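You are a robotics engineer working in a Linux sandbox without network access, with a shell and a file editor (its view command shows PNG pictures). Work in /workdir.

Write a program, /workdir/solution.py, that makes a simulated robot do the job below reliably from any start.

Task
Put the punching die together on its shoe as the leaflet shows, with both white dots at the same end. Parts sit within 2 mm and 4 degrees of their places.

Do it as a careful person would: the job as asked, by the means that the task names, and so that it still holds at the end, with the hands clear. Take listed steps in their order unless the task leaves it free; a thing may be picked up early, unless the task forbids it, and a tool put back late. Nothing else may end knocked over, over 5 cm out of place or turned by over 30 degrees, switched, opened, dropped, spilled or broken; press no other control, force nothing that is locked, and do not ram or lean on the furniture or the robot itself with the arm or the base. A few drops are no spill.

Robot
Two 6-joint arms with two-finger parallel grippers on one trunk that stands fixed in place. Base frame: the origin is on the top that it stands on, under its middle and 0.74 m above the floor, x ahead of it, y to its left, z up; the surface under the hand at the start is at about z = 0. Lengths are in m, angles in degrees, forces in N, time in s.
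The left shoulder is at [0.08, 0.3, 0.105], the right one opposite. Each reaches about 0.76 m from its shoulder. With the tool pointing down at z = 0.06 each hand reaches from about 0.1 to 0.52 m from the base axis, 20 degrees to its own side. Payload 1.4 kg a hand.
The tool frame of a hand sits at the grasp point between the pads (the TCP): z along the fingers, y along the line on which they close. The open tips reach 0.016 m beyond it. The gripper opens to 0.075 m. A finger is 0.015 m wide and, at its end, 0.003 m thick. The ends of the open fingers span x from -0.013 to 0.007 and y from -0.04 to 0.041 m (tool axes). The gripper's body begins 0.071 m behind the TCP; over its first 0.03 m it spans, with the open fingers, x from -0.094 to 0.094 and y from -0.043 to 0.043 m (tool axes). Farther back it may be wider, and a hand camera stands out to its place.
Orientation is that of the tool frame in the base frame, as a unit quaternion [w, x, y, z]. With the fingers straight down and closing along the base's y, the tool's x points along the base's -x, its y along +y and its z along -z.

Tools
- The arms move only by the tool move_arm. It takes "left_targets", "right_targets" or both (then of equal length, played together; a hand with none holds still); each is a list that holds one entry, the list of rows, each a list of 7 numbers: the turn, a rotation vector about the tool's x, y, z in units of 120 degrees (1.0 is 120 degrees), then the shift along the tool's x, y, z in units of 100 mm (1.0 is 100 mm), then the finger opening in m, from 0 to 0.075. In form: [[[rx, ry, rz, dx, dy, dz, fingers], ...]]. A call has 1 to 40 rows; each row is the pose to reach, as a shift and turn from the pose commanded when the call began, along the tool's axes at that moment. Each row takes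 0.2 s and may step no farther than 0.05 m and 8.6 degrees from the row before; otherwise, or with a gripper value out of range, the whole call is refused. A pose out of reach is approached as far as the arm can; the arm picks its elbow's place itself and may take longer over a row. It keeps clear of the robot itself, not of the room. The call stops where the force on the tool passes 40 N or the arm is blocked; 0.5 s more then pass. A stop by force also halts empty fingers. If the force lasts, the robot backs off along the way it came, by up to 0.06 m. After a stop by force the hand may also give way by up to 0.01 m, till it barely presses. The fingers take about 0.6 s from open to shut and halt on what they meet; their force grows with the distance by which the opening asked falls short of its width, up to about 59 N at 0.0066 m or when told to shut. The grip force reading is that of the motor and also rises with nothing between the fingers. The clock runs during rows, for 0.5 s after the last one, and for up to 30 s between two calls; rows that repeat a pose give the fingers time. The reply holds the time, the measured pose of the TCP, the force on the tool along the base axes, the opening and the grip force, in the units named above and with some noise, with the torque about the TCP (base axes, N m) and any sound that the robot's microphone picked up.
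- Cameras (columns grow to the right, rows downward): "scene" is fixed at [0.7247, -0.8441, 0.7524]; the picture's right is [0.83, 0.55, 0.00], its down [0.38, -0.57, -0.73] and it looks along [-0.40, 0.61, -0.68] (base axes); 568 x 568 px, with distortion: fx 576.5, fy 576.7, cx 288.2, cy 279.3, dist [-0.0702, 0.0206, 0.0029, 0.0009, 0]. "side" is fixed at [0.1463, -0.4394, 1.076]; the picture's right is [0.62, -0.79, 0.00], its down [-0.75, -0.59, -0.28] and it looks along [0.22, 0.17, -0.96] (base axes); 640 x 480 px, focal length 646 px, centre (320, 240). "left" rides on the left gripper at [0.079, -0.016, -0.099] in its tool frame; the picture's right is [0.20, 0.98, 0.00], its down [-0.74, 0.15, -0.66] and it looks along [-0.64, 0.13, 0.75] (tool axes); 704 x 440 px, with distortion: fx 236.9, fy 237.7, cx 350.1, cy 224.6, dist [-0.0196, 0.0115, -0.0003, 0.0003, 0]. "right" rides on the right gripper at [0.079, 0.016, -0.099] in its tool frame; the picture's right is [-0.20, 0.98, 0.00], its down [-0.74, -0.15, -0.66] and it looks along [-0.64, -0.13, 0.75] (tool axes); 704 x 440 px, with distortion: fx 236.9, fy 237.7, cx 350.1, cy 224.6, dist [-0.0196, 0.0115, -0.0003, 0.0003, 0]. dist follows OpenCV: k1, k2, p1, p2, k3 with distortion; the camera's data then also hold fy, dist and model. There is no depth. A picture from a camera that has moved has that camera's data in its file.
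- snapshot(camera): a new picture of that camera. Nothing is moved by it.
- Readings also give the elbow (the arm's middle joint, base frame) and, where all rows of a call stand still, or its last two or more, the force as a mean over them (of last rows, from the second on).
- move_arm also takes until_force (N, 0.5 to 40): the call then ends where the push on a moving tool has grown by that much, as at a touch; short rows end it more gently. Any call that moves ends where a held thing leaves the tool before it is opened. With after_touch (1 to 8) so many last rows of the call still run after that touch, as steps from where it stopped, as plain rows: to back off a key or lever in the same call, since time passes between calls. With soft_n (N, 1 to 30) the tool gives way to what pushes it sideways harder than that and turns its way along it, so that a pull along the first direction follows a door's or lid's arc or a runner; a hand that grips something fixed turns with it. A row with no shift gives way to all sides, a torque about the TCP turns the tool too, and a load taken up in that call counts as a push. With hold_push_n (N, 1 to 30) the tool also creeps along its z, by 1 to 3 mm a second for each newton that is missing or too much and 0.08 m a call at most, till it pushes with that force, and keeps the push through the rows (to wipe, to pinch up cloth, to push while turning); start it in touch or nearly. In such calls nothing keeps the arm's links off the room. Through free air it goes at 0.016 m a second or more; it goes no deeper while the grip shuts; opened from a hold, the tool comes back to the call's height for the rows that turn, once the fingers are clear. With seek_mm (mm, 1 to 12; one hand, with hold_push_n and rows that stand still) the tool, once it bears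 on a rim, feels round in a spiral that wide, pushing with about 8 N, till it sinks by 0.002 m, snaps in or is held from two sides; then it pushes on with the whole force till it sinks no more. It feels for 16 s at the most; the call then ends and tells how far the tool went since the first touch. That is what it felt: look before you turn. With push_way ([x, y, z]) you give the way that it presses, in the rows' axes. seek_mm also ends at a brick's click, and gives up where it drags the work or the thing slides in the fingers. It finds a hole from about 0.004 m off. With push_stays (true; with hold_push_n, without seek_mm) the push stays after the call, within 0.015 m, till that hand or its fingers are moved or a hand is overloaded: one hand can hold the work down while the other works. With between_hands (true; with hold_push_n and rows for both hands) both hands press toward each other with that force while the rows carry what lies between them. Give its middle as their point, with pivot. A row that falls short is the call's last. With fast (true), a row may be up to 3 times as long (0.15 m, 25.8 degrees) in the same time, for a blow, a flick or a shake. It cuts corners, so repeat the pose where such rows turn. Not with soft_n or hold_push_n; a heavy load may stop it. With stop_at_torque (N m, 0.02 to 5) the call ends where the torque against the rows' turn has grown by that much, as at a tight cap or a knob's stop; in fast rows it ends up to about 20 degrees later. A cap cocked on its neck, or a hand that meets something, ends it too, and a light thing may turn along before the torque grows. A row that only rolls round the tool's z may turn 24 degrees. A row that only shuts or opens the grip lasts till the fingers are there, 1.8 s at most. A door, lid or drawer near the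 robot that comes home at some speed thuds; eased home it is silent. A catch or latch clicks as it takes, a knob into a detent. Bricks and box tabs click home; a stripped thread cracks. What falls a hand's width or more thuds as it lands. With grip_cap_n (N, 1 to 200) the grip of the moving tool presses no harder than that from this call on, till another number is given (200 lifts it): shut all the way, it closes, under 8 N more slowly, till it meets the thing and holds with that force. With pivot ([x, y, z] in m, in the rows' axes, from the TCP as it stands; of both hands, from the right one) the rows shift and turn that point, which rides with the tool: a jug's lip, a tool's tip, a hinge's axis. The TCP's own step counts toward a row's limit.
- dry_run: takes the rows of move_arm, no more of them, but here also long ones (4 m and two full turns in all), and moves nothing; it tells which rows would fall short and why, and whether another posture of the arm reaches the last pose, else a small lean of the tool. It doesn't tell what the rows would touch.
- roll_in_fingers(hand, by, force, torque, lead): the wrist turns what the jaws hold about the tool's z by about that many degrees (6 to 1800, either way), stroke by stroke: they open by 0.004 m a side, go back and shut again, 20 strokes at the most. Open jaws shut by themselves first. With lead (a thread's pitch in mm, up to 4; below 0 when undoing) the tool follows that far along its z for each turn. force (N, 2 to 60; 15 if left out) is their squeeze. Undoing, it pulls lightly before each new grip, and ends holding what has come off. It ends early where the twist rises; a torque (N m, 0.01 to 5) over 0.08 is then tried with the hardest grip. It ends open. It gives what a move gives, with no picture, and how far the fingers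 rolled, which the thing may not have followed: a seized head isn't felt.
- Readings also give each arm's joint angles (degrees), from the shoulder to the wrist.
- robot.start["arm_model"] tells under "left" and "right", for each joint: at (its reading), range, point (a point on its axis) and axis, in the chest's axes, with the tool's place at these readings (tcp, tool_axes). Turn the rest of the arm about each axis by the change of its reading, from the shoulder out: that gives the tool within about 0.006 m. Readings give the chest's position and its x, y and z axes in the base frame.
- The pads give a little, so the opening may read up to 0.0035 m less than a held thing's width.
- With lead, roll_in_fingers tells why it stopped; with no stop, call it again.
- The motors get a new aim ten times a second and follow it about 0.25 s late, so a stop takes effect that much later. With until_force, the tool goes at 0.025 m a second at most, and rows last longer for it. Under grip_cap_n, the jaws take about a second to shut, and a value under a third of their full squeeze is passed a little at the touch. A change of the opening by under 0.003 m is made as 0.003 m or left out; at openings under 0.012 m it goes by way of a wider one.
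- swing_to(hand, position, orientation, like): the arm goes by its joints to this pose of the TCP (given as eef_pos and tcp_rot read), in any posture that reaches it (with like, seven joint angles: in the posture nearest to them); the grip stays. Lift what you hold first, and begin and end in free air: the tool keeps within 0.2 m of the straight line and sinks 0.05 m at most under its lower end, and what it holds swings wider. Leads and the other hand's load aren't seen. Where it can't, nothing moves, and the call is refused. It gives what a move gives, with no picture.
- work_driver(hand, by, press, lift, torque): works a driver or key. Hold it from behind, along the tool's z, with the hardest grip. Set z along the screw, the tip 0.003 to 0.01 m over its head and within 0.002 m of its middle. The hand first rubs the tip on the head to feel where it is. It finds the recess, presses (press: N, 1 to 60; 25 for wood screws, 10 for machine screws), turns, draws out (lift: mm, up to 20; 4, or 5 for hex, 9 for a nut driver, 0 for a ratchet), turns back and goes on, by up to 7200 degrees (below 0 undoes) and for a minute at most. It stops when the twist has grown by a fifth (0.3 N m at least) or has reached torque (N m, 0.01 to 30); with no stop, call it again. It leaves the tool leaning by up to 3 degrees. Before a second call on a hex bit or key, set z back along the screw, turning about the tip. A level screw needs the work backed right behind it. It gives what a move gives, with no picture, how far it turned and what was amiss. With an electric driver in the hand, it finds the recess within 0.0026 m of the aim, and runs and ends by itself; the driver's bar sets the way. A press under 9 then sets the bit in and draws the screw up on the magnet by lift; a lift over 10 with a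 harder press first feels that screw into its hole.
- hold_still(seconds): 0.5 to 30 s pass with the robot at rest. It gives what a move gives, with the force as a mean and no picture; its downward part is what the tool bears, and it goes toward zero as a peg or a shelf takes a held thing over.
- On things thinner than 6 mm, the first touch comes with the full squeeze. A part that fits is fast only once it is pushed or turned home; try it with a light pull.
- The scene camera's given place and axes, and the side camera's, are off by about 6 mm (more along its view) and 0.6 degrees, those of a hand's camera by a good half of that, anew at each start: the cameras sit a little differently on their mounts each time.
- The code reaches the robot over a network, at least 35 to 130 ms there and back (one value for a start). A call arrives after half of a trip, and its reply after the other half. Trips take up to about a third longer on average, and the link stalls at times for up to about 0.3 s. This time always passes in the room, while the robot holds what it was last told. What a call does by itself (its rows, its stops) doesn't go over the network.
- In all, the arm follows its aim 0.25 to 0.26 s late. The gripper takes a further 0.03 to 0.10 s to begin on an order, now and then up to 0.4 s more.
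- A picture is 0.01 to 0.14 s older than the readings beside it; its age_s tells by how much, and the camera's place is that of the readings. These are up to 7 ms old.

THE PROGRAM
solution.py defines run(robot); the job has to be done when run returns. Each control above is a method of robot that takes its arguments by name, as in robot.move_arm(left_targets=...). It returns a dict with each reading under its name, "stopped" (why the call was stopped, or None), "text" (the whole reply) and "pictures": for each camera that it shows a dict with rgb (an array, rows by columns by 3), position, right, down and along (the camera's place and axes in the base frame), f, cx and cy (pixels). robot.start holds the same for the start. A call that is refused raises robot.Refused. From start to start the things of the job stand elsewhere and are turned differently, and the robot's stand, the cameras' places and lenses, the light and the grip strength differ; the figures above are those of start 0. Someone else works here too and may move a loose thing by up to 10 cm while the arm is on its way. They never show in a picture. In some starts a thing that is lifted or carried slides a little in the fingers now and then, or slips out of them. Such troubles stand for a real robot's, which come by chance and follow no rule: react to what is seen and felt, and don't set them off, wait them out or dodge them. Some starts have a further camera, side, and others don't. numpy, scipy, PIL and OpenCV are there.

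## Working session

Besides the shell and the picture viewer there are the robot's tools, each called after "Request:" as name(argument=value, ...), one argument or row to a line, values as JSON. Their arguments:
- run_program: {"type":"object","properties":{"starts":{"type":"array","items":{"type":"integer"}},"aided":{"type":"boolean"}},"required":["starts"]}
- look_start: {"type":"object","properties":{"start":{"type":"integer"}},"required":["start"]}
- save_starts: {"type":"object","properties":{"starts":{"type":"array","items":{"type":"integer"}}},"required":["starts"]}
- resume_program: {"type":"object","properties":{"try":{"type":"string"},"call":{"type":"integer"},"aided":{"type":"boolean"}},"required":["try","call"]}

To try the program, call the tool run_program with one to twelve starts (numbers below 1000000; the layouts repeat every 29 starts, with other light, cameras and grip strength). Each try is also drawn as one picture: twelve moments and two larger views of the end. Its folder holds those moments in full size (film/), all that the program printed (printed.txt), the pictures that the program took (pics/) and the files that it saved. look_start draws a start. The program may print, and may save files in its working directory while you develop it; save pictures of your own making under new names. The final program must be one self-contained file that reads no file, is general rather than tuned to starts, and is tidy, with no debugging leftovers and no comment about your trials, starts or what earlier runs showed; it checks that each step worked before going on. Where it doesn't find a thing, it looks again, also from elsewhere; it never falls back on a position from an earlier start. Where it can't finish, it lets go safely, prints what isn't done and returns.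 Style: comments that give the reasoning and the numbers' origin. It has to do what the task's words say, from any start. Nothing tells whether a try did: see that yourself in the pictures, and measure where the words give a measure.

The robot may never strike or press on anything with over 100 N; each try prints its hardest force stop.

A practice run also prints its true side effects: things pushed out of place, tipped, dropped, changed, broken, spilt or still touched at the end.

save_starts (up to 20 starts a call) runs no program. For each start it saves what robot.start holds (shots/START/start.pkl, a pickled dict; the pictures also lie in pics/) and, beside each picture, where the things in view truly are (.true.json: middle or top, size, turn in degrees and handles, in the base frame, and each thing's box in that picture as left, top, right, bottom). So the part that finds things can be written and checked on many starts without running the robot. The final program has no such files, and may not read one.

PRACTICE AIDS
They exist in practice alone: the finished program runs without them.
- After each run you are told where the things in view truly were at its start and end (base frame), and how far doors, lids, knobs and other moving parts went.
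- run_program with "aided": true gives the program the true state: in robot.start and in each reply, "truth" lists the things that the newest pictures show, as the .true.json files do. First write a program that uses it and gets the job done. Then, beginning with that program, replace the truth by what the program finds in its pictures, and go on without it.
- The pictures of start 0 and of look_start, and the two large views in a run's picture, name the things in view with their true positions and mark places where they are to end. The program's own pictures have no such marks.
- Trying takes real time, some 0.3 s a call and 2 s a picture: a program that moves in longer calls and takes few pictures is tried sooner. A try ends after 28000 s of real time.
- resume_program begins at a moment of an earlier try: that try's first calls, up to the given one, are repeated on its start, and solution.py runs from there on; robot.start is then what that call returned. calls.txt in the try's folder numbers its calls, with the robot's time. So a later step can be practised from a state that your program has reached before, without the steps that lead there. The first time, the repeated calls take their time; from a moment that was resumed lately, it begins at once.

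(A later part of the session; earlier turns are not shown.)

```bash
cd /workdir && wc -l src/* && cat src/80_job*
```

```text
   151 src/10_basics.py
    90 src/20_solids.py
   115 src/30_parts.py
   271 src/40_arm.py
   241 src/50_pictures.py
   192 src/60_fit.py
   225 src/65_find.py
   486 src/70_plan.py
   736 src/80_job.py
  2507 total
# ---------------------------------------------------------------------------
# The job.
# ---------------------------------------------------------------------------

# Postures of the right arm from which its camera sees its half of the bench; the turned wrists are for the calibration.
SURVEY = np.array([(0, -20, 110, 80, 0, 0), (65, -15, 82, 81, 0, 0), (80, -19, 95, 83, -30, 75), (45, -19, 95, 83, -30, 75),
                   (5, -19, 95, 83, -30, 75), (10, -19, 95, 83, 30, -75), (50, -19, 95, 83, 30, -75),
                   (35, -15, 82, 81, 0, 0), (5, -15, 82, 81, 0, 0), (-25, -15, 82, 81, 0, 0)]) * DEG
PARTS = [step[0] for step in STEPS]
# The edge support of a thing that is where it is thought to be is mostly over CLEAR. Of nothing it is about 0.1,
# and of the same thing in another posture it can be anything in between.
THERE, CLEAR = 0.23, 0.42
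SPARE_ROUNDS = 36  # carries and fresh tries beyond one for each part
PATIENCE = 3000  # seconds on the robot's clock; the job takes about 900
# The buttons are push fits. At these openings both fingertips stand on their tops.
TAMPING = {SMALL_BUTTON: 11 * MM, LARGE_BUTTON: 17 * MM}


class Missing(Trouble):
    def __init__(self, thing):
        super().__init__(f"the {thing.kind.name} is not where it was")
        self.thing = thing


def level(pose, z):
    return standing(*pose[:2, 3], yaw_of(pose), z)


def holds(arm, kind):
    """The pads give, so a part reads up to 3.5 mm thinner than it is."""
    return -4.5 < arm.width / MM - GRIPS[kind][0] < 2


def confirm(thing, support):
    """A weak match will do only once the thing has been looked for from other sides and found there again."""
    clear = 0.8 * CLEAR if thing.kind is PILLAR else CLEAR  # a pillar's edges are faint
    if support < (THERE if thing.doubted else clear):
        raise Missing(thing)


class Entrance:
    """The odds of where each foot of a held part will go in, in that part's axes; a plate has two feet.

    They are best where the pictures put them, and pictures tell only half as much along the line of sight as across it.
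    """

    def __init__(self, feet, expected, chamfer, sight):
        self.feet, self.chamfer = feet, chamfer
        self.offsets = np.moveaxis(np.indices((55, 55)) - 27, 0, -1) * 0.15 * chamfer
        errors = (self.offsets - expected[:, None, None]) / (0.5 * MM)
        unlikely = norm(errors) ** 2 - 0.75 * (errors @ sight) ** 2
        self.odds = np.exp(-unlikely / 2) + 0.05 * np.exp(-unlikely / 12)
        if len(feet) > 1:  # a try may push a pillar's top anywhere within its play
            self.odds += 0.04 * (norm(self.offsets) < 2.2 * MM)

    def likeliest(self):
        """The move of the part that has the best chance; two feet have to shift alike along the line between them."""
        chances = np.array([cv2.GaussianBlur(odds, (0, 0), 5) for odds in self.odds])
        row = chances.max(2).prod(0).argmax()
        offsets = self.offsets[row, chances[:, row].argmax(1)]
        turn = (offsets[-1, 1] - offsets[0, 1]) / (self.feet[-1, 0] - self.feet[0, 0] or 1)
        return shift(*offsets.mean(0)) @ spin(2, turn)

    def learn(self, move, sunk):
        """A blocked foot rules out what lies within the chamfer's width. One that sank well below the other was right."""
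        tried = (apply(move, self.feet) - self.feet)[:, None, None, :2]
        factor = np.interp(sunk - max(sunk.min(), 0), [0.6 * MM, 2 * MM], [0.1, 3])[:, None, None]
        self.odds *= 1 + (factor - 1) * np.exp(-(norm(self.offsets - tried) / self.chamfer) ** 4)


class Job:
    def __init__(self, robot):
        self.robot = robot
        self.arms = [Arm(robot, hand) for hand in SIDE]
        self.calibration = Calibration(self.arms)
        self.bench = Bench(self.arms)
        self.shoe, self.seats = None, []
        self.arm = self.arms[0]  # the one at work
        self.lost = []  # things that have to be looked for
        self.bumps = 0  # how often an arm was stopped on what should have been a free way
        self.carry = None  # the carry that may be taken up again with what is in the fingers
        self.way_out = None  # while its fingers are among the parts, the pose to which it can go straight back

    def watch_the_clock(self):
        if max(arm.time for arm in self.arms) > PATIENCE:
            raise Hopeless("it has taken three times as long as it should")

    # Seeing

    def snapshot(self, arm):
        return Picture(arm, self.robot.snapshot(camera=arm.hand)["pictures"][arm.hand])

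    def look(self):
        """A picture whose pose is tied to all earlier ones by the grain that they share."""
        picture = self.snapshot(self.arm)
        self.calibration.add(picture, 0.02, 5)
        self.calibration.solve((4, 1.5, 0.6, 0.6))
        if self.arm.held:
            self.arm.held.pose = picture.tool @ self.arm.in_hand
        trace("look", self, picture)
        return picture

    def survey(self):
        for arm in self.arms:
            arm.follow([SURVEY[0]])
        for arm in self.arms:
            s, pictures = SIDE[arm.hand], []
            for posture in SURVEY:
                arm.follow([posture * [s, 1, 1, 1, s, s]], rest=3)
                pictures.append(self.snapshot(arm))
                self.calibration.add(pictures[-1], 0.08)
            self.calibration.tips += [(pictures[0],) + tip for tip in fingertip_pixels(pictures)]
        self.calibration.solve((20, 10, 5, 2, 1, 0.6, 0.6, 0.6))
        self.calibration.pin()
        sweep = Sweep(list(self.calibration.pictures), BENCH_LOW, BENCH_HIGH)
        for _ in range(2):  # a thing that another one half hides is made out once that other one is known
            self.bench.things += sweep.find(self.unseen(), self.bench.things)
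        self.bench.map_clutter(sweep)
        trace("survey", self)

    def unseen(self):
        wanted = collections.Counter([LEAFLET, SHOE, RACK] + PARTS)
        return list((wanted - collections.Counter(thing.kind for thing in self.bench.things)).elements())

    def take_stock(self):
        """Whatever was hidden from the survey is looked for at once, or the arms might knock it over."""
        for kind in self.unseen():
            if kind not in (LEAFLET, RACK):
                tallest = max(self.bench.things, key=lambda thing: (thing.kind is PILLAR, thing.kind.height))
                self.search(kind, tallest.middle[:2], 0.13)
        self.shoe = next(thing for thing in self.bench.things if thing.kind is SHOE)
        self.seats = [Seat(self.shoe, *step) for step in STEPS]

    def views_of(self, spot, height):
        """Pictures of the bench round a spot from both sides, with hand and load kept over that height."""
        arm = self.arm
        base = arm_base(arm.hand)[:2]
        heading, radius = np.arctan2(*(spot - base)[::-1]), np.clip(norm(spot - base) - 0.07, 0.2, 0.52)
        pictures = []
        for side in (-1, 1):
            turn = heading + side * 0.06 / radius
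            place = base + radius * np.array([np.cos(turn), np.sin(turn)])
            tools = [tool_pose([*place, z], heading - side * 15 * DEG, pitch * DEG) for z in (0.12, 0.16, 0.2, 0.25) for pitch in (10, 25, 35)]
            postures = np.array([q for q in arm.joints_at(np.array(tools)) if within_range(q)] + [np.r_[turn, FOLDED[1:]]])
            centres, radii = robot_balls(arm, postures, OPEN, arm.held is not None)
            good = ((centres[..., 2] - radii).min(-1) > height) & (self.bench.room(arm, postures, OPEN, arm.held is not None) > 0.015)
            if good.any():
                self.travel(arm.pose_at(postures[good.argmax()]))
                if not arm.held and arm.opening < OPEN:
                    arm.set_opening(OPEN)
                pictures.append(self.look())
        return pictures

    def lodged_things(self, kind, pictures):
        """Things of that kind which the pictures may show on the way down to an empty seat, each with its score."""
        for seat in self.seats:
            if seat.kind is kind and not seat.thing:
                thing = Thing(kind, seat.pose)
                views = clear_views(pictures, thing, self.bench.things, 3)
                for picture in views:
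                    thing = Thing(kind, self.along_guide(seat, thing, picture)[1])
                    fit = Fit([thing], views, spread_of(0.7, 1, 0 if kind.round else 0.2, 1), self.bench.things, reaches=(2.5, 1.5))
                    thing.pose = fit.move @ thing.pose
                    if seat.has_entered(thing):
                        yield score_of(fit, 0.6 if fit.support > CLEAR else 0.25), thing

    def search(self, kind, spot, height, ruled_out=()):
        """Looks for a thing round the likeliest spot, and then all over the bench."""
        spots = np.array(list(itertools.product((0.22, 0.45), np.linspace(-0.55, 0.55, 6))))
        spots = [spot] + sorted(spots, key=lambda other: norm(other - spot))
        others = self.bench.things + [thing for thing in self.bench.fixed if thing.kind is not WALL]
        pictures, best, visited = [], (0, None), []
        while spots and best[0] < 1.5 * SURE:
            self.watch_the_clock()
            spot = spots.pop(0)
            visited.append(spot)
            if not self.arm.held:
                self.arm = min(self.arms, key=lambda arm: norm(spot - arm_base(arm.hand)[:2]) - 0.1 * (arm is self.arm))
            pictures = pictures[-4:] + self.views_of(spot, height)
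            reach = 0.2 + kind.radius
            found = [*Sweep(pictures, spot - reach, spot + reach).anyhow(kind, others), *self.lodged_things(kind, pictures)]
            trace("search", kind, spot, found)
            for score, thing in found:
                within_reach = min(norm(thing.middle - arm_base(arm.hand)) for arm in self.arms) < 0.8
                if score > best[0] and within_reach and all(norm(thing.middle - place) > 0.01 for place in ruled_out):
                    best = score, thing
            # A doubtful find is looked at from close by before the search goes on.
            if best[0] > 0.75 * SURE and norm(np.array(visited) - best[1].middle[:2]).min() > 0.04:
                spots.insert(0, best[1].middle[:2])
        if best[0] < SURE:
            raise Hopeless(f"the {kind.name} cannot be found")
        self.bench.things.append(best[1])
        return best[1]

    def find_again(self, thing):
        """Finds a thing that has been moved or has fallen. What has been fitted to the shoe moves with it."""
        group = self.assembly if thing is self.shoe else [thing]
        self.bench.things = [other for other in self.bench.things if other not in group]
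        height = max(part.kind.height + part.pose[2, 3] for part in group) if thing is self.shoe else thing.kind.height
        found = self.search(thing.kind, thing.middle[:2], height + 0.03, [thing.middle] * (thing.doubted > 2))
        thing.doubted = thing.doubted + 1 if norm(found.middle - thing.middle) < 0.01 else 0
        move = found.pose @ inverse(thing.pose)
        self.bench.things[-1:] = group
        for part in group:
            part.pose = move @ part.pose

    @property
    def assembly(self):
        return [self.shoe] + [seat.thing for seat in self.seats if seat.thing]

    def loose(self, kind):
        return [thing for thing in self.bench.things if thing.kind is kind and thing not in self.assembly]

    @staticmethod
    def correct(picture, error):
        arm = picture.arm
        picture.pose, arm.local = error @ picture.pose, error @ arm.local
        if arm.held:
            arm.held.pose = error @ arm.held.pose

    def measure_loose(self, thing, picture, gripped=False):
        """What seems to lift a thing is the camera's error, which is larger in a view too flat to show the grain."""
        height, yaw = 0.7 if picture.own.any() else 3, 3 * thing.directed
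        if gripped:
            thing.pose = shift(-apply(inverse(picture.tool), thing.middle)[1] * picture.tool[:3, 1] * [1, 1, 0]) @ thing.pose
        fit = Fit([thing], [picture], spread_of(4, height, yaw), self.bench.things, thing.ground, search=14)
        if gripped:  # the jaws have centred it and hardly moved it otherwise, unless the picture clearly says so
            near = Fit([thing], [picture], spread_of(1, height, yaw), self.bench.things, thing.ground)
            fit = fit if fit.evidence > near.evidence + 8 else near
        trace("fit", "loose", thing, fit)
        if fit.count > 20 or not gripped:  # the shut fingers may hide what was left to be seen of it
            confirm(thing, fit.support)
        error = shift(-fit.x[5] * UP)
        thing.pose = error @ fit.move @ thing.pose
        self.correct(picture, error)

    def measure_assembly(self, picture, search=0):
        """The shoe lies flat on the bench, so what seems to lift or tilt it is the camera's error as well."""
        things = self.assembly
        fit = Fit(things, [picture], spread_of(3 if search else 1, 0.5, 1, 0.12), self.bench.things, search=search)
        trace("fit", "assembly", self.shoe, fit)
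        if fit.support < THERE:
            raise Missing(self.shoe)
        shoe = level(fit.move @ self.shoe.pose, 0)
        self.correct(picture, shoe @ inverse(fit.move @ self.shoe.pose))
        move = shoe @ inverse(self.shoe.pose)
        for thing in things:
            thing.pose = move @ thing.pose

    def measure_held(self, picture, before_push=None):
        """The pads fix a part across the jaws; it can only slide and swing between them.

        A push may swing it a little, which is followed from the picture before that push. Otherwise
        it is looked for afresh. Steel mirrors what is round it, so some of its edges are faint and a wrong
        pose may fit a few points better: the less likely a move, the more points it has to win by.
        """
        arm, thing, tool = picture.arm, picture.arm.held, picture.tool
        others = [other for other in self.bench.things if other is not thing]
        anchor = standing(*apply(tool, PAD)[:2], np.arctan2(-tool[0, 1], tool[1, 1]), apply(tool, PAD)[2])
        if before_push and thing.kind.round:
            spread = [0, 2 * DEG, 0, 0.1 * MM, 0, 0.1 * MM]
            fit = Fit([thing], [picture], spread, others, anchor, reaches=(2, 1.5), earlier=before_push)
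            trace("fit", "swung", thing, fit)
            if fit.support > 0.55:  # it is 0.6 and more where the edges could be followed
                thing.pose = fit.move @ thing.pose
                arm.in_hand = inverse(tool) @ thing.pose
                return
        sight = unit((apply(inverse(anchor), apply(thing.pose, thing.kind.height * UP))
                     - apply(inverse(anchor), picture.eye)) * [1, 0, 1])
        slides = (np.arange(-10, 11, 2.5)[:, None, None] * sight
< truncated lines 281-456 >
... a grasp
        if arm.width > 4 * MM:  # the thinnest thing, a punch's shank, reads 6 to 8 mm
            tools = drag.moves @ planned @ drag.taken
            arm.follow(arm.reach(tools), 0.01, free=False)
            thing.pose, self.way_out = drag.moves[-1] @ planned, hovering(tools[-1], thing.kind)
        arm.set_opening(drag.opening)
        self.back_out()

    def let_go(self):
        arm, kind = self.arm, self.arm.held.kind
        arm.held = self.carry = None
        arm.set_opening(GRIPS[kind][0] * MM + RELEASE_ROOM)
        self.back_out()

    def lower(self, pose, step):
        """Lowers the held thing toward a pose; gives how far the readings stay over it."""
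        self.arm.glide(pose @ inverse(self.arm.in_hand), step, free=False)
        return self.arm.held.pose[2, 3] - pose[2, 3]

    def set_down(self, spot):
        arm, thing = self.arm, self.arm.held
        hover = hovering(spot @ inverse(arm.in_hand), thing.kind)
        self.travel(hover)
        self.measure_held(self.look())
        self.way_out = hover
        arm.come_down(shift(5 * MM * UP) @ spot @ inverse(arm.in_hand))
        self.lower(shift(-2 * MM * UP) @ spot, 1.5 * MM)
        arm.relax()
        thing.pose = level(thing.pose, 0)
        self.let_go()

    def push_in(self, pose, depth):
        """Lowers the held part from over an entrance; gives the offset at which it met it, and how deep it got.

        A blocked wrist gives way sideways, which would swing a slender part between the pads. So that goes by
        short steps, and no farther once it is off its way by more than the 2 mm of a free move.
        """
        thing, misses = self.arm.held, []
        for z in np.linspace(1.5 * MM, depth, 5 if thing.kind.slender else 2):
            self.lower(shift(-z * UP) @ pose, 0.7 * MM)
            misses.append((thing.pose - pose)[:3, 3] + z * UP)
            if thing.kind.slender and norm(misses[-1]) > 2.6 * MM and z - misses[-1][2] < 3.3 * MM:
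                break
        trace("note", "aside", round(norm((misses[-1] - misses[0])[:2]) / MM, 1))
        return misses[0][:2], z - misses[-1][2]

    def entrance(self, seat, entry, guide, chamfer):
        arm, frame = self.arm, inverse(self.in_line(seat, guide, entry))
        expected = seat.feet
        if seat.kind is TOP_PLATE:
            expected = [apply(frame @ other.thing.pose, PILLAR.height * UP) for other in self.seats if other.kind is PILLAR]
        sight = unit(((frame @ arm.pose)[:3, :3] @ (PAD - arm.mount[:3, 3]))[:2])
        return Entrance(seat.feet, (expected - seat.feet)[:, :2], chamfer, sight)

    def find_way_in(self, seat, entry, guide):
        """Tries the held part at an entrance; gives whether it went in.

        The wrist is too soft to slide a part that bears on a rim, so each try begins over it.
        """
        arm, thing, first_hold = self.arm, self.arm.held, self.arm.in_hand
        narrow = guide is not seat.guide  # a punch's hole in the stripper plate, which one try in three finds
        entrance = self.entrance(seat, entry, guide, (0.65 if narrow else 1) * MM)
        for attempt in range(18 if narrow else 12):
            offset = entrance.likeliest()
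            arm.come_down(self.in_line(seat, guide, entry + 5 * MM) @ offset @ inverse(arm.in_hand))
            self.measure_all(seat, guide, pushed=attempt > 0)
            if lean_of(inverse(first_hold) @ arm.in_hand) > 10 * DEG:  # the plan has no room for the hand to make up for that
                return False
            self.way_out = self.in_line(seat, seat.guide, seat.hover) @ inverse(arm.in_hand)
            target = self.in_line(seat, guide, entry) @ offset
            for _ in range(3):
                arm.come_down(shift(3.5 * MM * UP) @ target @ inverse(arm.in_hand))
                if norm((thing.pose - target)[:2, 3]) < 1.4 * MM:
                    break
            miss, depth = self.push_in(target, min(7 * MM, entry - seat.floor + 1.5 * MM))
            tried = offset @ shift(*miss @ target[:2, :2])
            trace("note", "try", attempt, "offset", (apply(offset, seat.feet) - seat.feet)[:, :2].ravel() / MM, "tried", tried[:2, 3] / MM, "deep", round(depth / MM, 1))
            # Against a rim the readings still sink by 2 mm as the links bend; in doubt, a picture tells.
            if depth > 5 * MM and thing.kind.round:
                return True
            if thing.kind not in PUNCHES:
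                self.measure_all(seat, guide, pushed=True)
                trace("note", "depth", (entry - apply(thing.pose, seat.feet)[:, 2]) / MM, "off", (apply(inverse(self.in_line(seat, guide, entry)) @ thing.pose, seat.feet) - seat.feet)[:, :2].ravel() / MM)
                if self.is_through(seat, entry):
                    return True
            sunk = entry - apply(thing.pose, seat.feet)[:, 2]
            entrance.learn(tried, sunk)
            if depth < -2 * MM:  # it has met the entrance early, so it must have slid down in the fingers unseen
                arm.in_hand = arm.in_hand @ shift(sunk.mean() * UP)
        return False

    def is_through(self, seat, entry):
        """Whether the held part's foot is past an entrance's chamfer, or nearly half way down a shallow recess."""
        return apply(self.arm.held.pose, seat.feet)[:, 2].max() < entry - min(1.8 * MM, 0.4 * (entry - seat.floor))

    def slide(self, seat, guide, height):
        """Lowers the held part along its guides; gives whether it got to that height without binding."""
        start = self.arm.held.pose[2, 3]
        heights = np.linspace(start, min(height, start), 2 + int(max(start - height, 0) / 0.015))[1:]
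        return all(self.lower(self.in_line(seat, guide, z), 3 * MM) < 5 * MM for z in heights)

    def insert(self, seat, drop):
        """Brings the held part through the entrances that are still ahead of it and down to its seat, and lets go.

        A part that will not go in is taken out again: let go on a rim, it might topple.
        """
        arm, thing = self.arm, self.arm.held
        for entry, guide in seat.entrances:
            first = guide is seat.guide
            if not first and thing.pose[2, 3] > entry + 12 * MM and not self.slide(seat, seat.guide, entry + 11 * MM):
                raise Trouble(f"the {thing.kind.name} binds")
            if not (first and self.is_through(seat, entry - MM)) and not self.find_way_in(seat, entry, guide):
                raise Trouble(f"the {thing.kind.name} does not go in")
        if thing.kind in TAMPING:
            arm.press_home(arm.in_hand[:3, 3], seat.floor)
        elif thing.kind is PILLAR:
            self.slide(seat, guide, seat.floor - 1.5 * MM)
            arm.relax()
            # Only in its hole can it have gone all the way down; if it has stopped short, a picture has to tell.
            all_the_way = thing.pose[2, 3] < seat.floor + 3 * MM
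            self.measure_all(seat, guide, pushed=True)
            trace("note", "pillar", all_the_way, (thing.pose - seat.pose)[:3, 3] / MM, round(lean_of(thing.pose) / DEG, 1))
            entered = all_the_way or seat.has_entered(thing) and self.is_through(seat, entry - 4 * MM)
            if not entered or lean_of(thing.pose) > 6 * DEG:
                raise Trouble("the pillar is not in its hole")
            if not all_the_way:
                arm.press_home(arm.in_hand[:3, 3], seat.floor)
        else:
            # A part that binds is drawn back a little and looked at. One that has cocked rights itself best when let go.
            hold = arm.in_hand
            for _ in range(3):
                if lean_of(inverse(hold) @ arm.in_hand) > 4 * DEG or self.slide(seat, guide, seat.floor + drop - 1.5 * MM):
                    break
                self.lower(self.in_line(seat, guide, thing.pose[2, 3] + 5 * MM), 2 * MM)
                self.measure_all(seat, guide, pushed=True)
            arm.relax()
        self.let_go()

    def tamp(self, seat, thing, carry):
        """Presses on a part that stands proud with the fingertips' lower corners."""
        arm = self.arm
        tool = level(thing.pose, 0) @ carry.left
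        corner = max(FINGER[[0, 2]] * [1, 0, 1], key=lambda point: -apply(tool, point)[2])
        tool = shift(apply(thing.pose, thing.kind.height * UP) - apply(tool, corner)) @ tool
        arm.set_opening(TAMPING[thing.kind])
        arm.come_down(shift(4 * MM * UP) @ tool)
        arm.glide(shift(-3 * MM * UP) @ tool, 0.002, free=False)
        arm.press_home(corner, seat.floor + thing.kind.height)
        arm.glide(shift(15 * MM * UP) @ tool, 0.006)
        arm.set_opening(GRIPS[thing.kind][0] * MM + TAKE_ROOM)

    def fit(self, seat, carry):
        arm, thing = self.arm, self.arm.held
        self.travel(level(seat.pose, seat.hover) @ inverse(arm.in_hand))
        self.measure_all(seat, seat.guide, 12)
        self.way_out = self.in_line(seat, seat.guide, seat.hover) @ inverse(arm.in_hand)
        self.insert(seat, carry.drop)
        self.is_home(seat, thing)

    def is_home(self, seat, thing):
        self.measure_seated(seat, thing)
        # The fingertips may have met the shoe before a button was home, so at the least sign of that it is tamped.
        doubtful = thing.kind in TAMPING and not seat.helped and thing.pose[2, 3] > seat.floor + 0.6 * MM
        if seat.is_filled_by(thing) and not doubtful:
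            seat.thing, thing.doubted = thing, 0
            if seat.floor < 30 * MM:  # the shoe itself locates it, better than a picture does
                thing.pose = seat.pose
        return seat.thing is thing

    def help_down(self, seat, thing):
        """A part that has stopped short of its seat is pressed down, or taken and fitted again."""
        carry = self.bench.fitting(thing, seat)[0]
        if not np.isfinite(carry.cost):  # later parts are in the way, so the pictures of the search have to do
            if not seat.is_filled_by(thing):
                raise Hopeless(f"the {thing.kind.name} is not home and cannot be reached")
            seat.thing = thing
            return
        arm = self.arm = carry.arm
        arm.opening = GRIPS[thing.kind][0] * MM + RELEASE_ROOM
        over = self.in_line(seat, seat.guide, max(seat.hover, thing.pose[2, 3] + over_fingertips(thing.kind) + 10 * MM)) @ carry.left
        self.travel(over)
        if self.is_home(seat, thing):
            return
        seat.helped += 1
        if seat.helped > 6:
            raise Hopeless(f"the {thing.kind.name} stays {(thing.pose[2, 3] - seat.floor) / MM:.0f} mm over its seat")
        self.way_out = over
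        if thing.kind in TAMPING and thing.pose[2, 3] < seat.entry - 2.5 * MM:
            self.tamp(seat, thing, carry)
            self.back_out()
        else:
            self.close_on(thing, carry.left)
            arm.held, arm.in_hand, self.carry = thing, inverse(arm.pose) @ thing.pose, carry
            self.measure_all(seat, seat.guide)
            self.insert(seat, carry.drop)
        self.is_home(seat, thing)

    def fill(self, seat):
        """One carry toward filling the seat, or another one for the same kind of part."""
        if self.arm.held:
            # After a mishap a part is put down and taken afresh, unless it was the shoe that had been moved.
            carry, self.carry = self.carry, None
            if carry and carry.spot is None and self.arm.held.kind is seat.kind and self.bench.still_fits(carry, seat):
                return self.fit(seat, carry)
            return self.set_down(self.bench.spot_for(self.arm))
        things = self.loose(seat.kind)
        for thing, other in itertools.product(things, self.seats):
            if other.kind is thing.kind and not other.thing and other.has_entered(thing):
                return self.help_down(other, thing)
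        carry, thing = self.bench.choose(things, seat)
        trace("plan", seat, thing, carry)
        if not np.isfinite(carry.cost):
            raise Hopeless(f"there is no way to bring the {thing.kind.name} to its place")
        if isinstance(carry, Drag):
            return self.drag(thing, carry)
        if thing.kind is TOP_PLATE and carry.spot is None:
            self.measure_pillars(seat, carry)
        self.take(thing, carry)
        return self.fit(seat, carry) if carry.spot is None else self.set_down(carry.spot)

    def recover(self, trouble):
        """Gets the hand clear, and notes what has to be looked for."""
        arm = self.arm
        if not isinstance(trouble, Missing):
            self.carry = None
        elif trouble.thing not in self.lost:
            self.lost.append(trouble.thing)
        if arm.held:
            arm.set_opening(0)
            if not holds(arm, arm.held.kind):
                self.lost.append(arm.held)
                arm.held = None
        if not arm.held and arm.opening == 0:
            arm.set_opening(arm.width + TAKE_ROOM)
        self.back_out()

    def work(self):
        trouble = None
        for _ in range(len(STEPS) + SPARE_ROUNDS):
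            try:
                if trouble:
                    self.recover(trouble)
                    trouble = None
                if not self.bench.things:
                    self.survey()
                if not self.seats:
                    self.take_stock()
                for seat in self.seats:
                    # A punch falls with its spring.
                    fallen = seat.kind in PUNCHES and not self.guide_of(seat, seat.guide)
                    if fallen and seat.thing and seat.thing not in self.lost:
                        self.lost.insert(0, seat.thing)
                    if seat.thing in self.lost:
                        seat.thing = None
                while self.lost:
                    self.find_again(self.lost[-1])
                    self.lost.pop()
                seat = next((seat for seat in self.seats if not seat.thing), None)
                if seat is None:
                    return
                self.watch_the_clock()
                trace("checkpoint", self)
                self.fill(seat)
            except Trouble as error:
                trace("trouble", self, error)
                trouble = error
        raise Hopeless(f"too much went wrong; last of all, {trouble}")

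    def leave(self):
        """Puts down what is still held and takes both hands away."""
        for _ in range(4):
            try:
                self.recover(None)
                if self.arm.held:
                    self.set_down(self.bench.spot_for(self.arm))
                for arm in self.arms:
                    self.park(arm)
                return
            except (Trouble, Hopeless) as error:
                print("While leaving:", error)


def run(robot):
    job = Job(robot)
    try:
        job.work()
    except Hopeless as reason:
        print(f"Not done: {reason}.")
        print("Still to be fitted:", ", ".join(seat.kind.name for seat in job.seats if not seat.thing) or "all parts")
    finally:
        job.leave()
```

```bash
cd /workdir && sed -n 278,460p src/80_job.py
```

```text
                (12, slides, (0.5, 2, 2)), (10 if before_push else 14, swings, (1, 0.5, 0.5)),
                (22, slides[:, None] @ swings[::2], (0.5, 2, 2))):
            pose = best_move(thing, (anchor @ moves @ inverse(anchor)).reshape(-1, 4, 4), picture, others)
            spread = [0.3 * DEG, swing * DEG, yaw, forward * MM, 0.2 * MM, up * MM]
            fit = Fit([Thing(thing.kind, pose)], [picture], spread, others, anchor, reaches=(2.5, 1.5))
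            tried.append((fit.evidence - margin, fit.move @ pose, fit))
        best = max(tried, key=lambda one: one[0])
        trace("inhand", thing, anchor, tried, best)
        thing.pose, arm.in_hand = best[1], inverse(tool) @ best[1]

    def measure_pillars(self, seat, carry):
        """The stripper plate may hold the pillars aslant in their play, up to 2 mm off at the top.

        The top plate will hide their tops, so they are looked at beforehand, from where it will be fitted.
        """
        self.arm = carry.arm
        self.travel(level(seat.pose, seat.hover) @ carry.left)
        picture = self.look()
        self.measure_assembly(picture, 12)
        for pillar in (other for other in self.seats if other.kind is PILLAR):
            pillar.thing.pose = pillar.pose
            fit = Fit([pillar.thing], [picture], spread_of(0.1, 0.1, 0, 0.6), self.bench.things, shift(10 * MM * UP) @ pillar.pose)
            trace("fit", "lean", pillar.thing, fit)
            if fit.support > THERE:
                pillar.thing.pose = fit.move @ pillar.pose

    def guide_of(self, seat, kind):
        """The seat of the fitted part that has this entrance, if that part has any play on the shoe."""
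        return next((other for other in self.seats if other.kind is kind and kind is not PILLAR and other.thing), None)

    def measure_all(self, seat, guide, search=0, pushed=False):
        earlier, picture = self.calibration.pictures[-1], self.look()
        self.measure_held(picture, earlier if pushed else None)
        self.measure_assembly(picture, search)
        owner = self.guide_of(seat, guide)
        if owner:
            fit = Fit([owner.thing], [picture], spread_of(0.4, 0.1, 0 if guide.round else 0.2), self.bench.things, reaches=(2.5, 1.5))
            trace("fit", "guide", owner.thing, fit)
            if guide.round and fit.support < THERE and fit.count > 30:
                raise Missing(owner.thing)
            owner.thing.pose = fit.move @ owner.thing.pose

    def in_line(self, seat, guide, height):
        """The part's pose with its foot at that height, in line with the part that guides it."""
        owner = self.guide_of(seat, guide)
        pose = shift((height - seat.floor) * UP) @ seat.pose
        return level(owner.thing.pose @ inverse(owner.pose) @ pose if owner else pose, height)

    def along_guide(self, seat, thing, picture):
        """The edge support and the pose of the best fit between the seat and its entrance."""
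        spread = spread_of(0.6 if thing.kind in PUNCHES else 0.3, 3, 0 if thing.kind.round else 0.2, 0.5)
        poses = [self.in_line(seat, seat.guide, z) for z in np.arange(seat.floor, seat.entry + 4 * MM, 4 * MM)]
        best = best_fit(thing, poses[:1], picture, spread, self.bench.things)
        if best[0] > 1.4 * CLEAR:
            return best
        best = best_fit(thing, poses, picture, spread, self.bench.things)
        if thing.kind.squat and seat.guide is not PILLAR:  # it may lean on the entrance's rim
            on_rim = [self.in_line(seat, seat.guide, seat.entry - 1.5 * MM)]
            leaning = best_fit(thing, on_rim, picture, spread_of(1, 1.5, 0, 5), self.bench.things, reaches=(6, 4, 2.5, 1.5))
            if leaning[0] > best[0] + 0.12:
                return leaning
        return best

    def measure_seated(self, seat, thing):
        """Finds the part at its seat or over it. Springs and punches stand loose, so they are checked on as well."""
        picture = self.look()
        self.measure_assembly(picture)
        support, pose = self.along_guide(seat, thing, picture)
        trace("note", "proud", round((pose[2, 3] - seat.floor) / MM, 1), "lean", round(lean_of(pose) / DEG, 1), "support", round(support, 2))
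        entered = seat.has_entered(Thing(thing.kind, pose))
        if entered and support > THERE:
            thing.pose = pose
        for other in self.assembly:
            if other.kind.round and other.pose[2, 3] > 30 * MM and not other.doubted and thing.kind is not TOP_PLATE:
                fit = Fit([other], [picture], spread_of(0.7, 0.5, 0, 1), self.bench.things, reaches=(2.5, 1.5))
                trace("fit", "earlier", other, fit)
                if fit.count > 30 and fit.support < THERE:
                    self.lost.append(other)
        confirm(thing, support * entered)

    # Moving

    def move(self, arm, goal):
        # A bias is mostly under 0.6 degrees. A much larger one was learnt in a touch, and would spoil a long way.
        if abs(arm.bias).max() > 1.5 * DEG:
            arm.aim_afresh()
        way = self.bench.way_to(arm, goal)
        try:
            arm.follow(way, rest=4)
        except Trouble as error:
            if "left the tool" not in str(error):
                arm.dead_ends.append(goal)
                self.bumps += 1
                if self.bumps > 3:
                    raise Hopeless(f"the arms keep meeting something that they cannot see ({error})") from error
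            raise
        trace("travel", arm, goal)

    def park(self, arm):
        if abs(arm.q - arm.parked).max() > 4 * DEG:
            self.move(arm, arm.parked)

    def travel(self, tool):
        for other in self.arms:
            if other is not self.arm:
                self.park(other)
        self.move(self.arm, self.arm.reach(tool))

    def back_out(self, step=0.008):
        if self.way_out is not None:
            self.arm.glide(self.way_out, step, partly=True)
            self.way_out = None

    def hover_over(self, thing, carry, opening):
        self.arm = carry.arm
        self.arm.opening = opening
        self.travel(hovering(thing.pose @ carry.taken, thing.kind))
        self.measure_loose(thing, self.look())
        self.way_out = hovering(thing.pose @ carry.taken, thing.kind)

    def reach_for(self, thing, grasp):
        """From the way out, brings the open fingers down round a thing."""
        arm, tool = self.arm, thing.pose @ grasp
        away = (self.way_out - tool)[:3, 3]
        arm.come_down(shift(0.7 * away) @ tool, 0.3 * away[2])
        arm.glide(shift(unit(away) * 5 * MM) @ tool, 0.008)
        arm.glide(tool, 0.003, free=False)

    def close_on(self, thing, grasp):
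        self.reach_for(thing, grasp)
        self.arm.set_opening(0)
        trace("note", f"width {self.arm.width / MM:.1f} of {GRIPS[thing.kind][0]:.1f}")
        if not holds(self.arm, thing.kind):
            raise Missing(thing)

    def take(self, thing, carry):
        arm, kind = carry.arm, thing.kind
        self.hover_over(thing, carry, GRIPS[kind][0] * MM + TAKE_ROOM)
        thing.missed.append(carry.index[:2])
        self.close_on(thing, carry.taken)
        thing.missed.clear()
        picture = self.look()
        thing.doubted = 1  # the fingers have felt it, so a weak match will do
        self.measure_loose(thing, picture, gripped=True)
        if kind is PILLAR:
            self.way_out = shift(OUT_OF_RACK * UP) @ thing.pose @ carry.taken
        thing.pose, thing.doubted = thing.pose @ carry.taken @ inverse(carry.left), 0
        arm.held, arm.in_hand, self.carry = thing, inverse(picture.tool) @ thing.pose, carry
        trace("held", arm, carry)
        self.back_out(0.006)

    def drag(self, thing, drag):
        arm, planned = drag.arm, thing.pose
        self.hover_over(thing, drag, drag.opening)
        self.reach_for(thing, drag.taken)
        if thing.kind.round:
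            # A stretched arm places its fingers poorly, and a hard pinch beside the middle would shoot the part away.
            thing.doubted = max(thing.doubted, 1)
            self.measure_loose(thing, self.look())
            arm.glide(thing.pose @ drag.taken, 0.002, free=False)
            arm.set_opening(0, squeeze=15)
        else:
            # Leaning fingers would climb a plate's edge, so they are kept down on the bench.
            arm.glide(shift(-3 * MM * UP) @ thing.pose @ drag.taken, 0.002, free=False)
            arm.press(PAD, 6)
            arm.set_opening(0)
        trace("note", f"width {arm.width / MM:.1f} of {GRIPS[thing.kind][0]:.1f}")
        trace("look", self, self.snapshot(arm))
        self.lost.append(thing)  # it may turn in so loose a grasp
        if arm.width > 4 * MM:  # the thinnest thing, a punch's shank, reads 6 to 8 mm
            tools = drag.moves @ planned @ drag.taken
            arm.follow(arm.reach(tools), 0.01, free=False)
            thing.pose, self.way_out = drag.moves[-1] @ planned, hovering(tools[-1], thing.kind)
        arm.set_opening(drag.opening)
        self.back_out()

    def let_go(self):
        arm, kind = self.arm, self.arm.held.kind
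        arm.held = self.carry = None
        arm.set_opening(GRIPS[kind][0] * MM + RELEASE_ROOM)
        self.back_out()

    def lower(self, pose, step):
```

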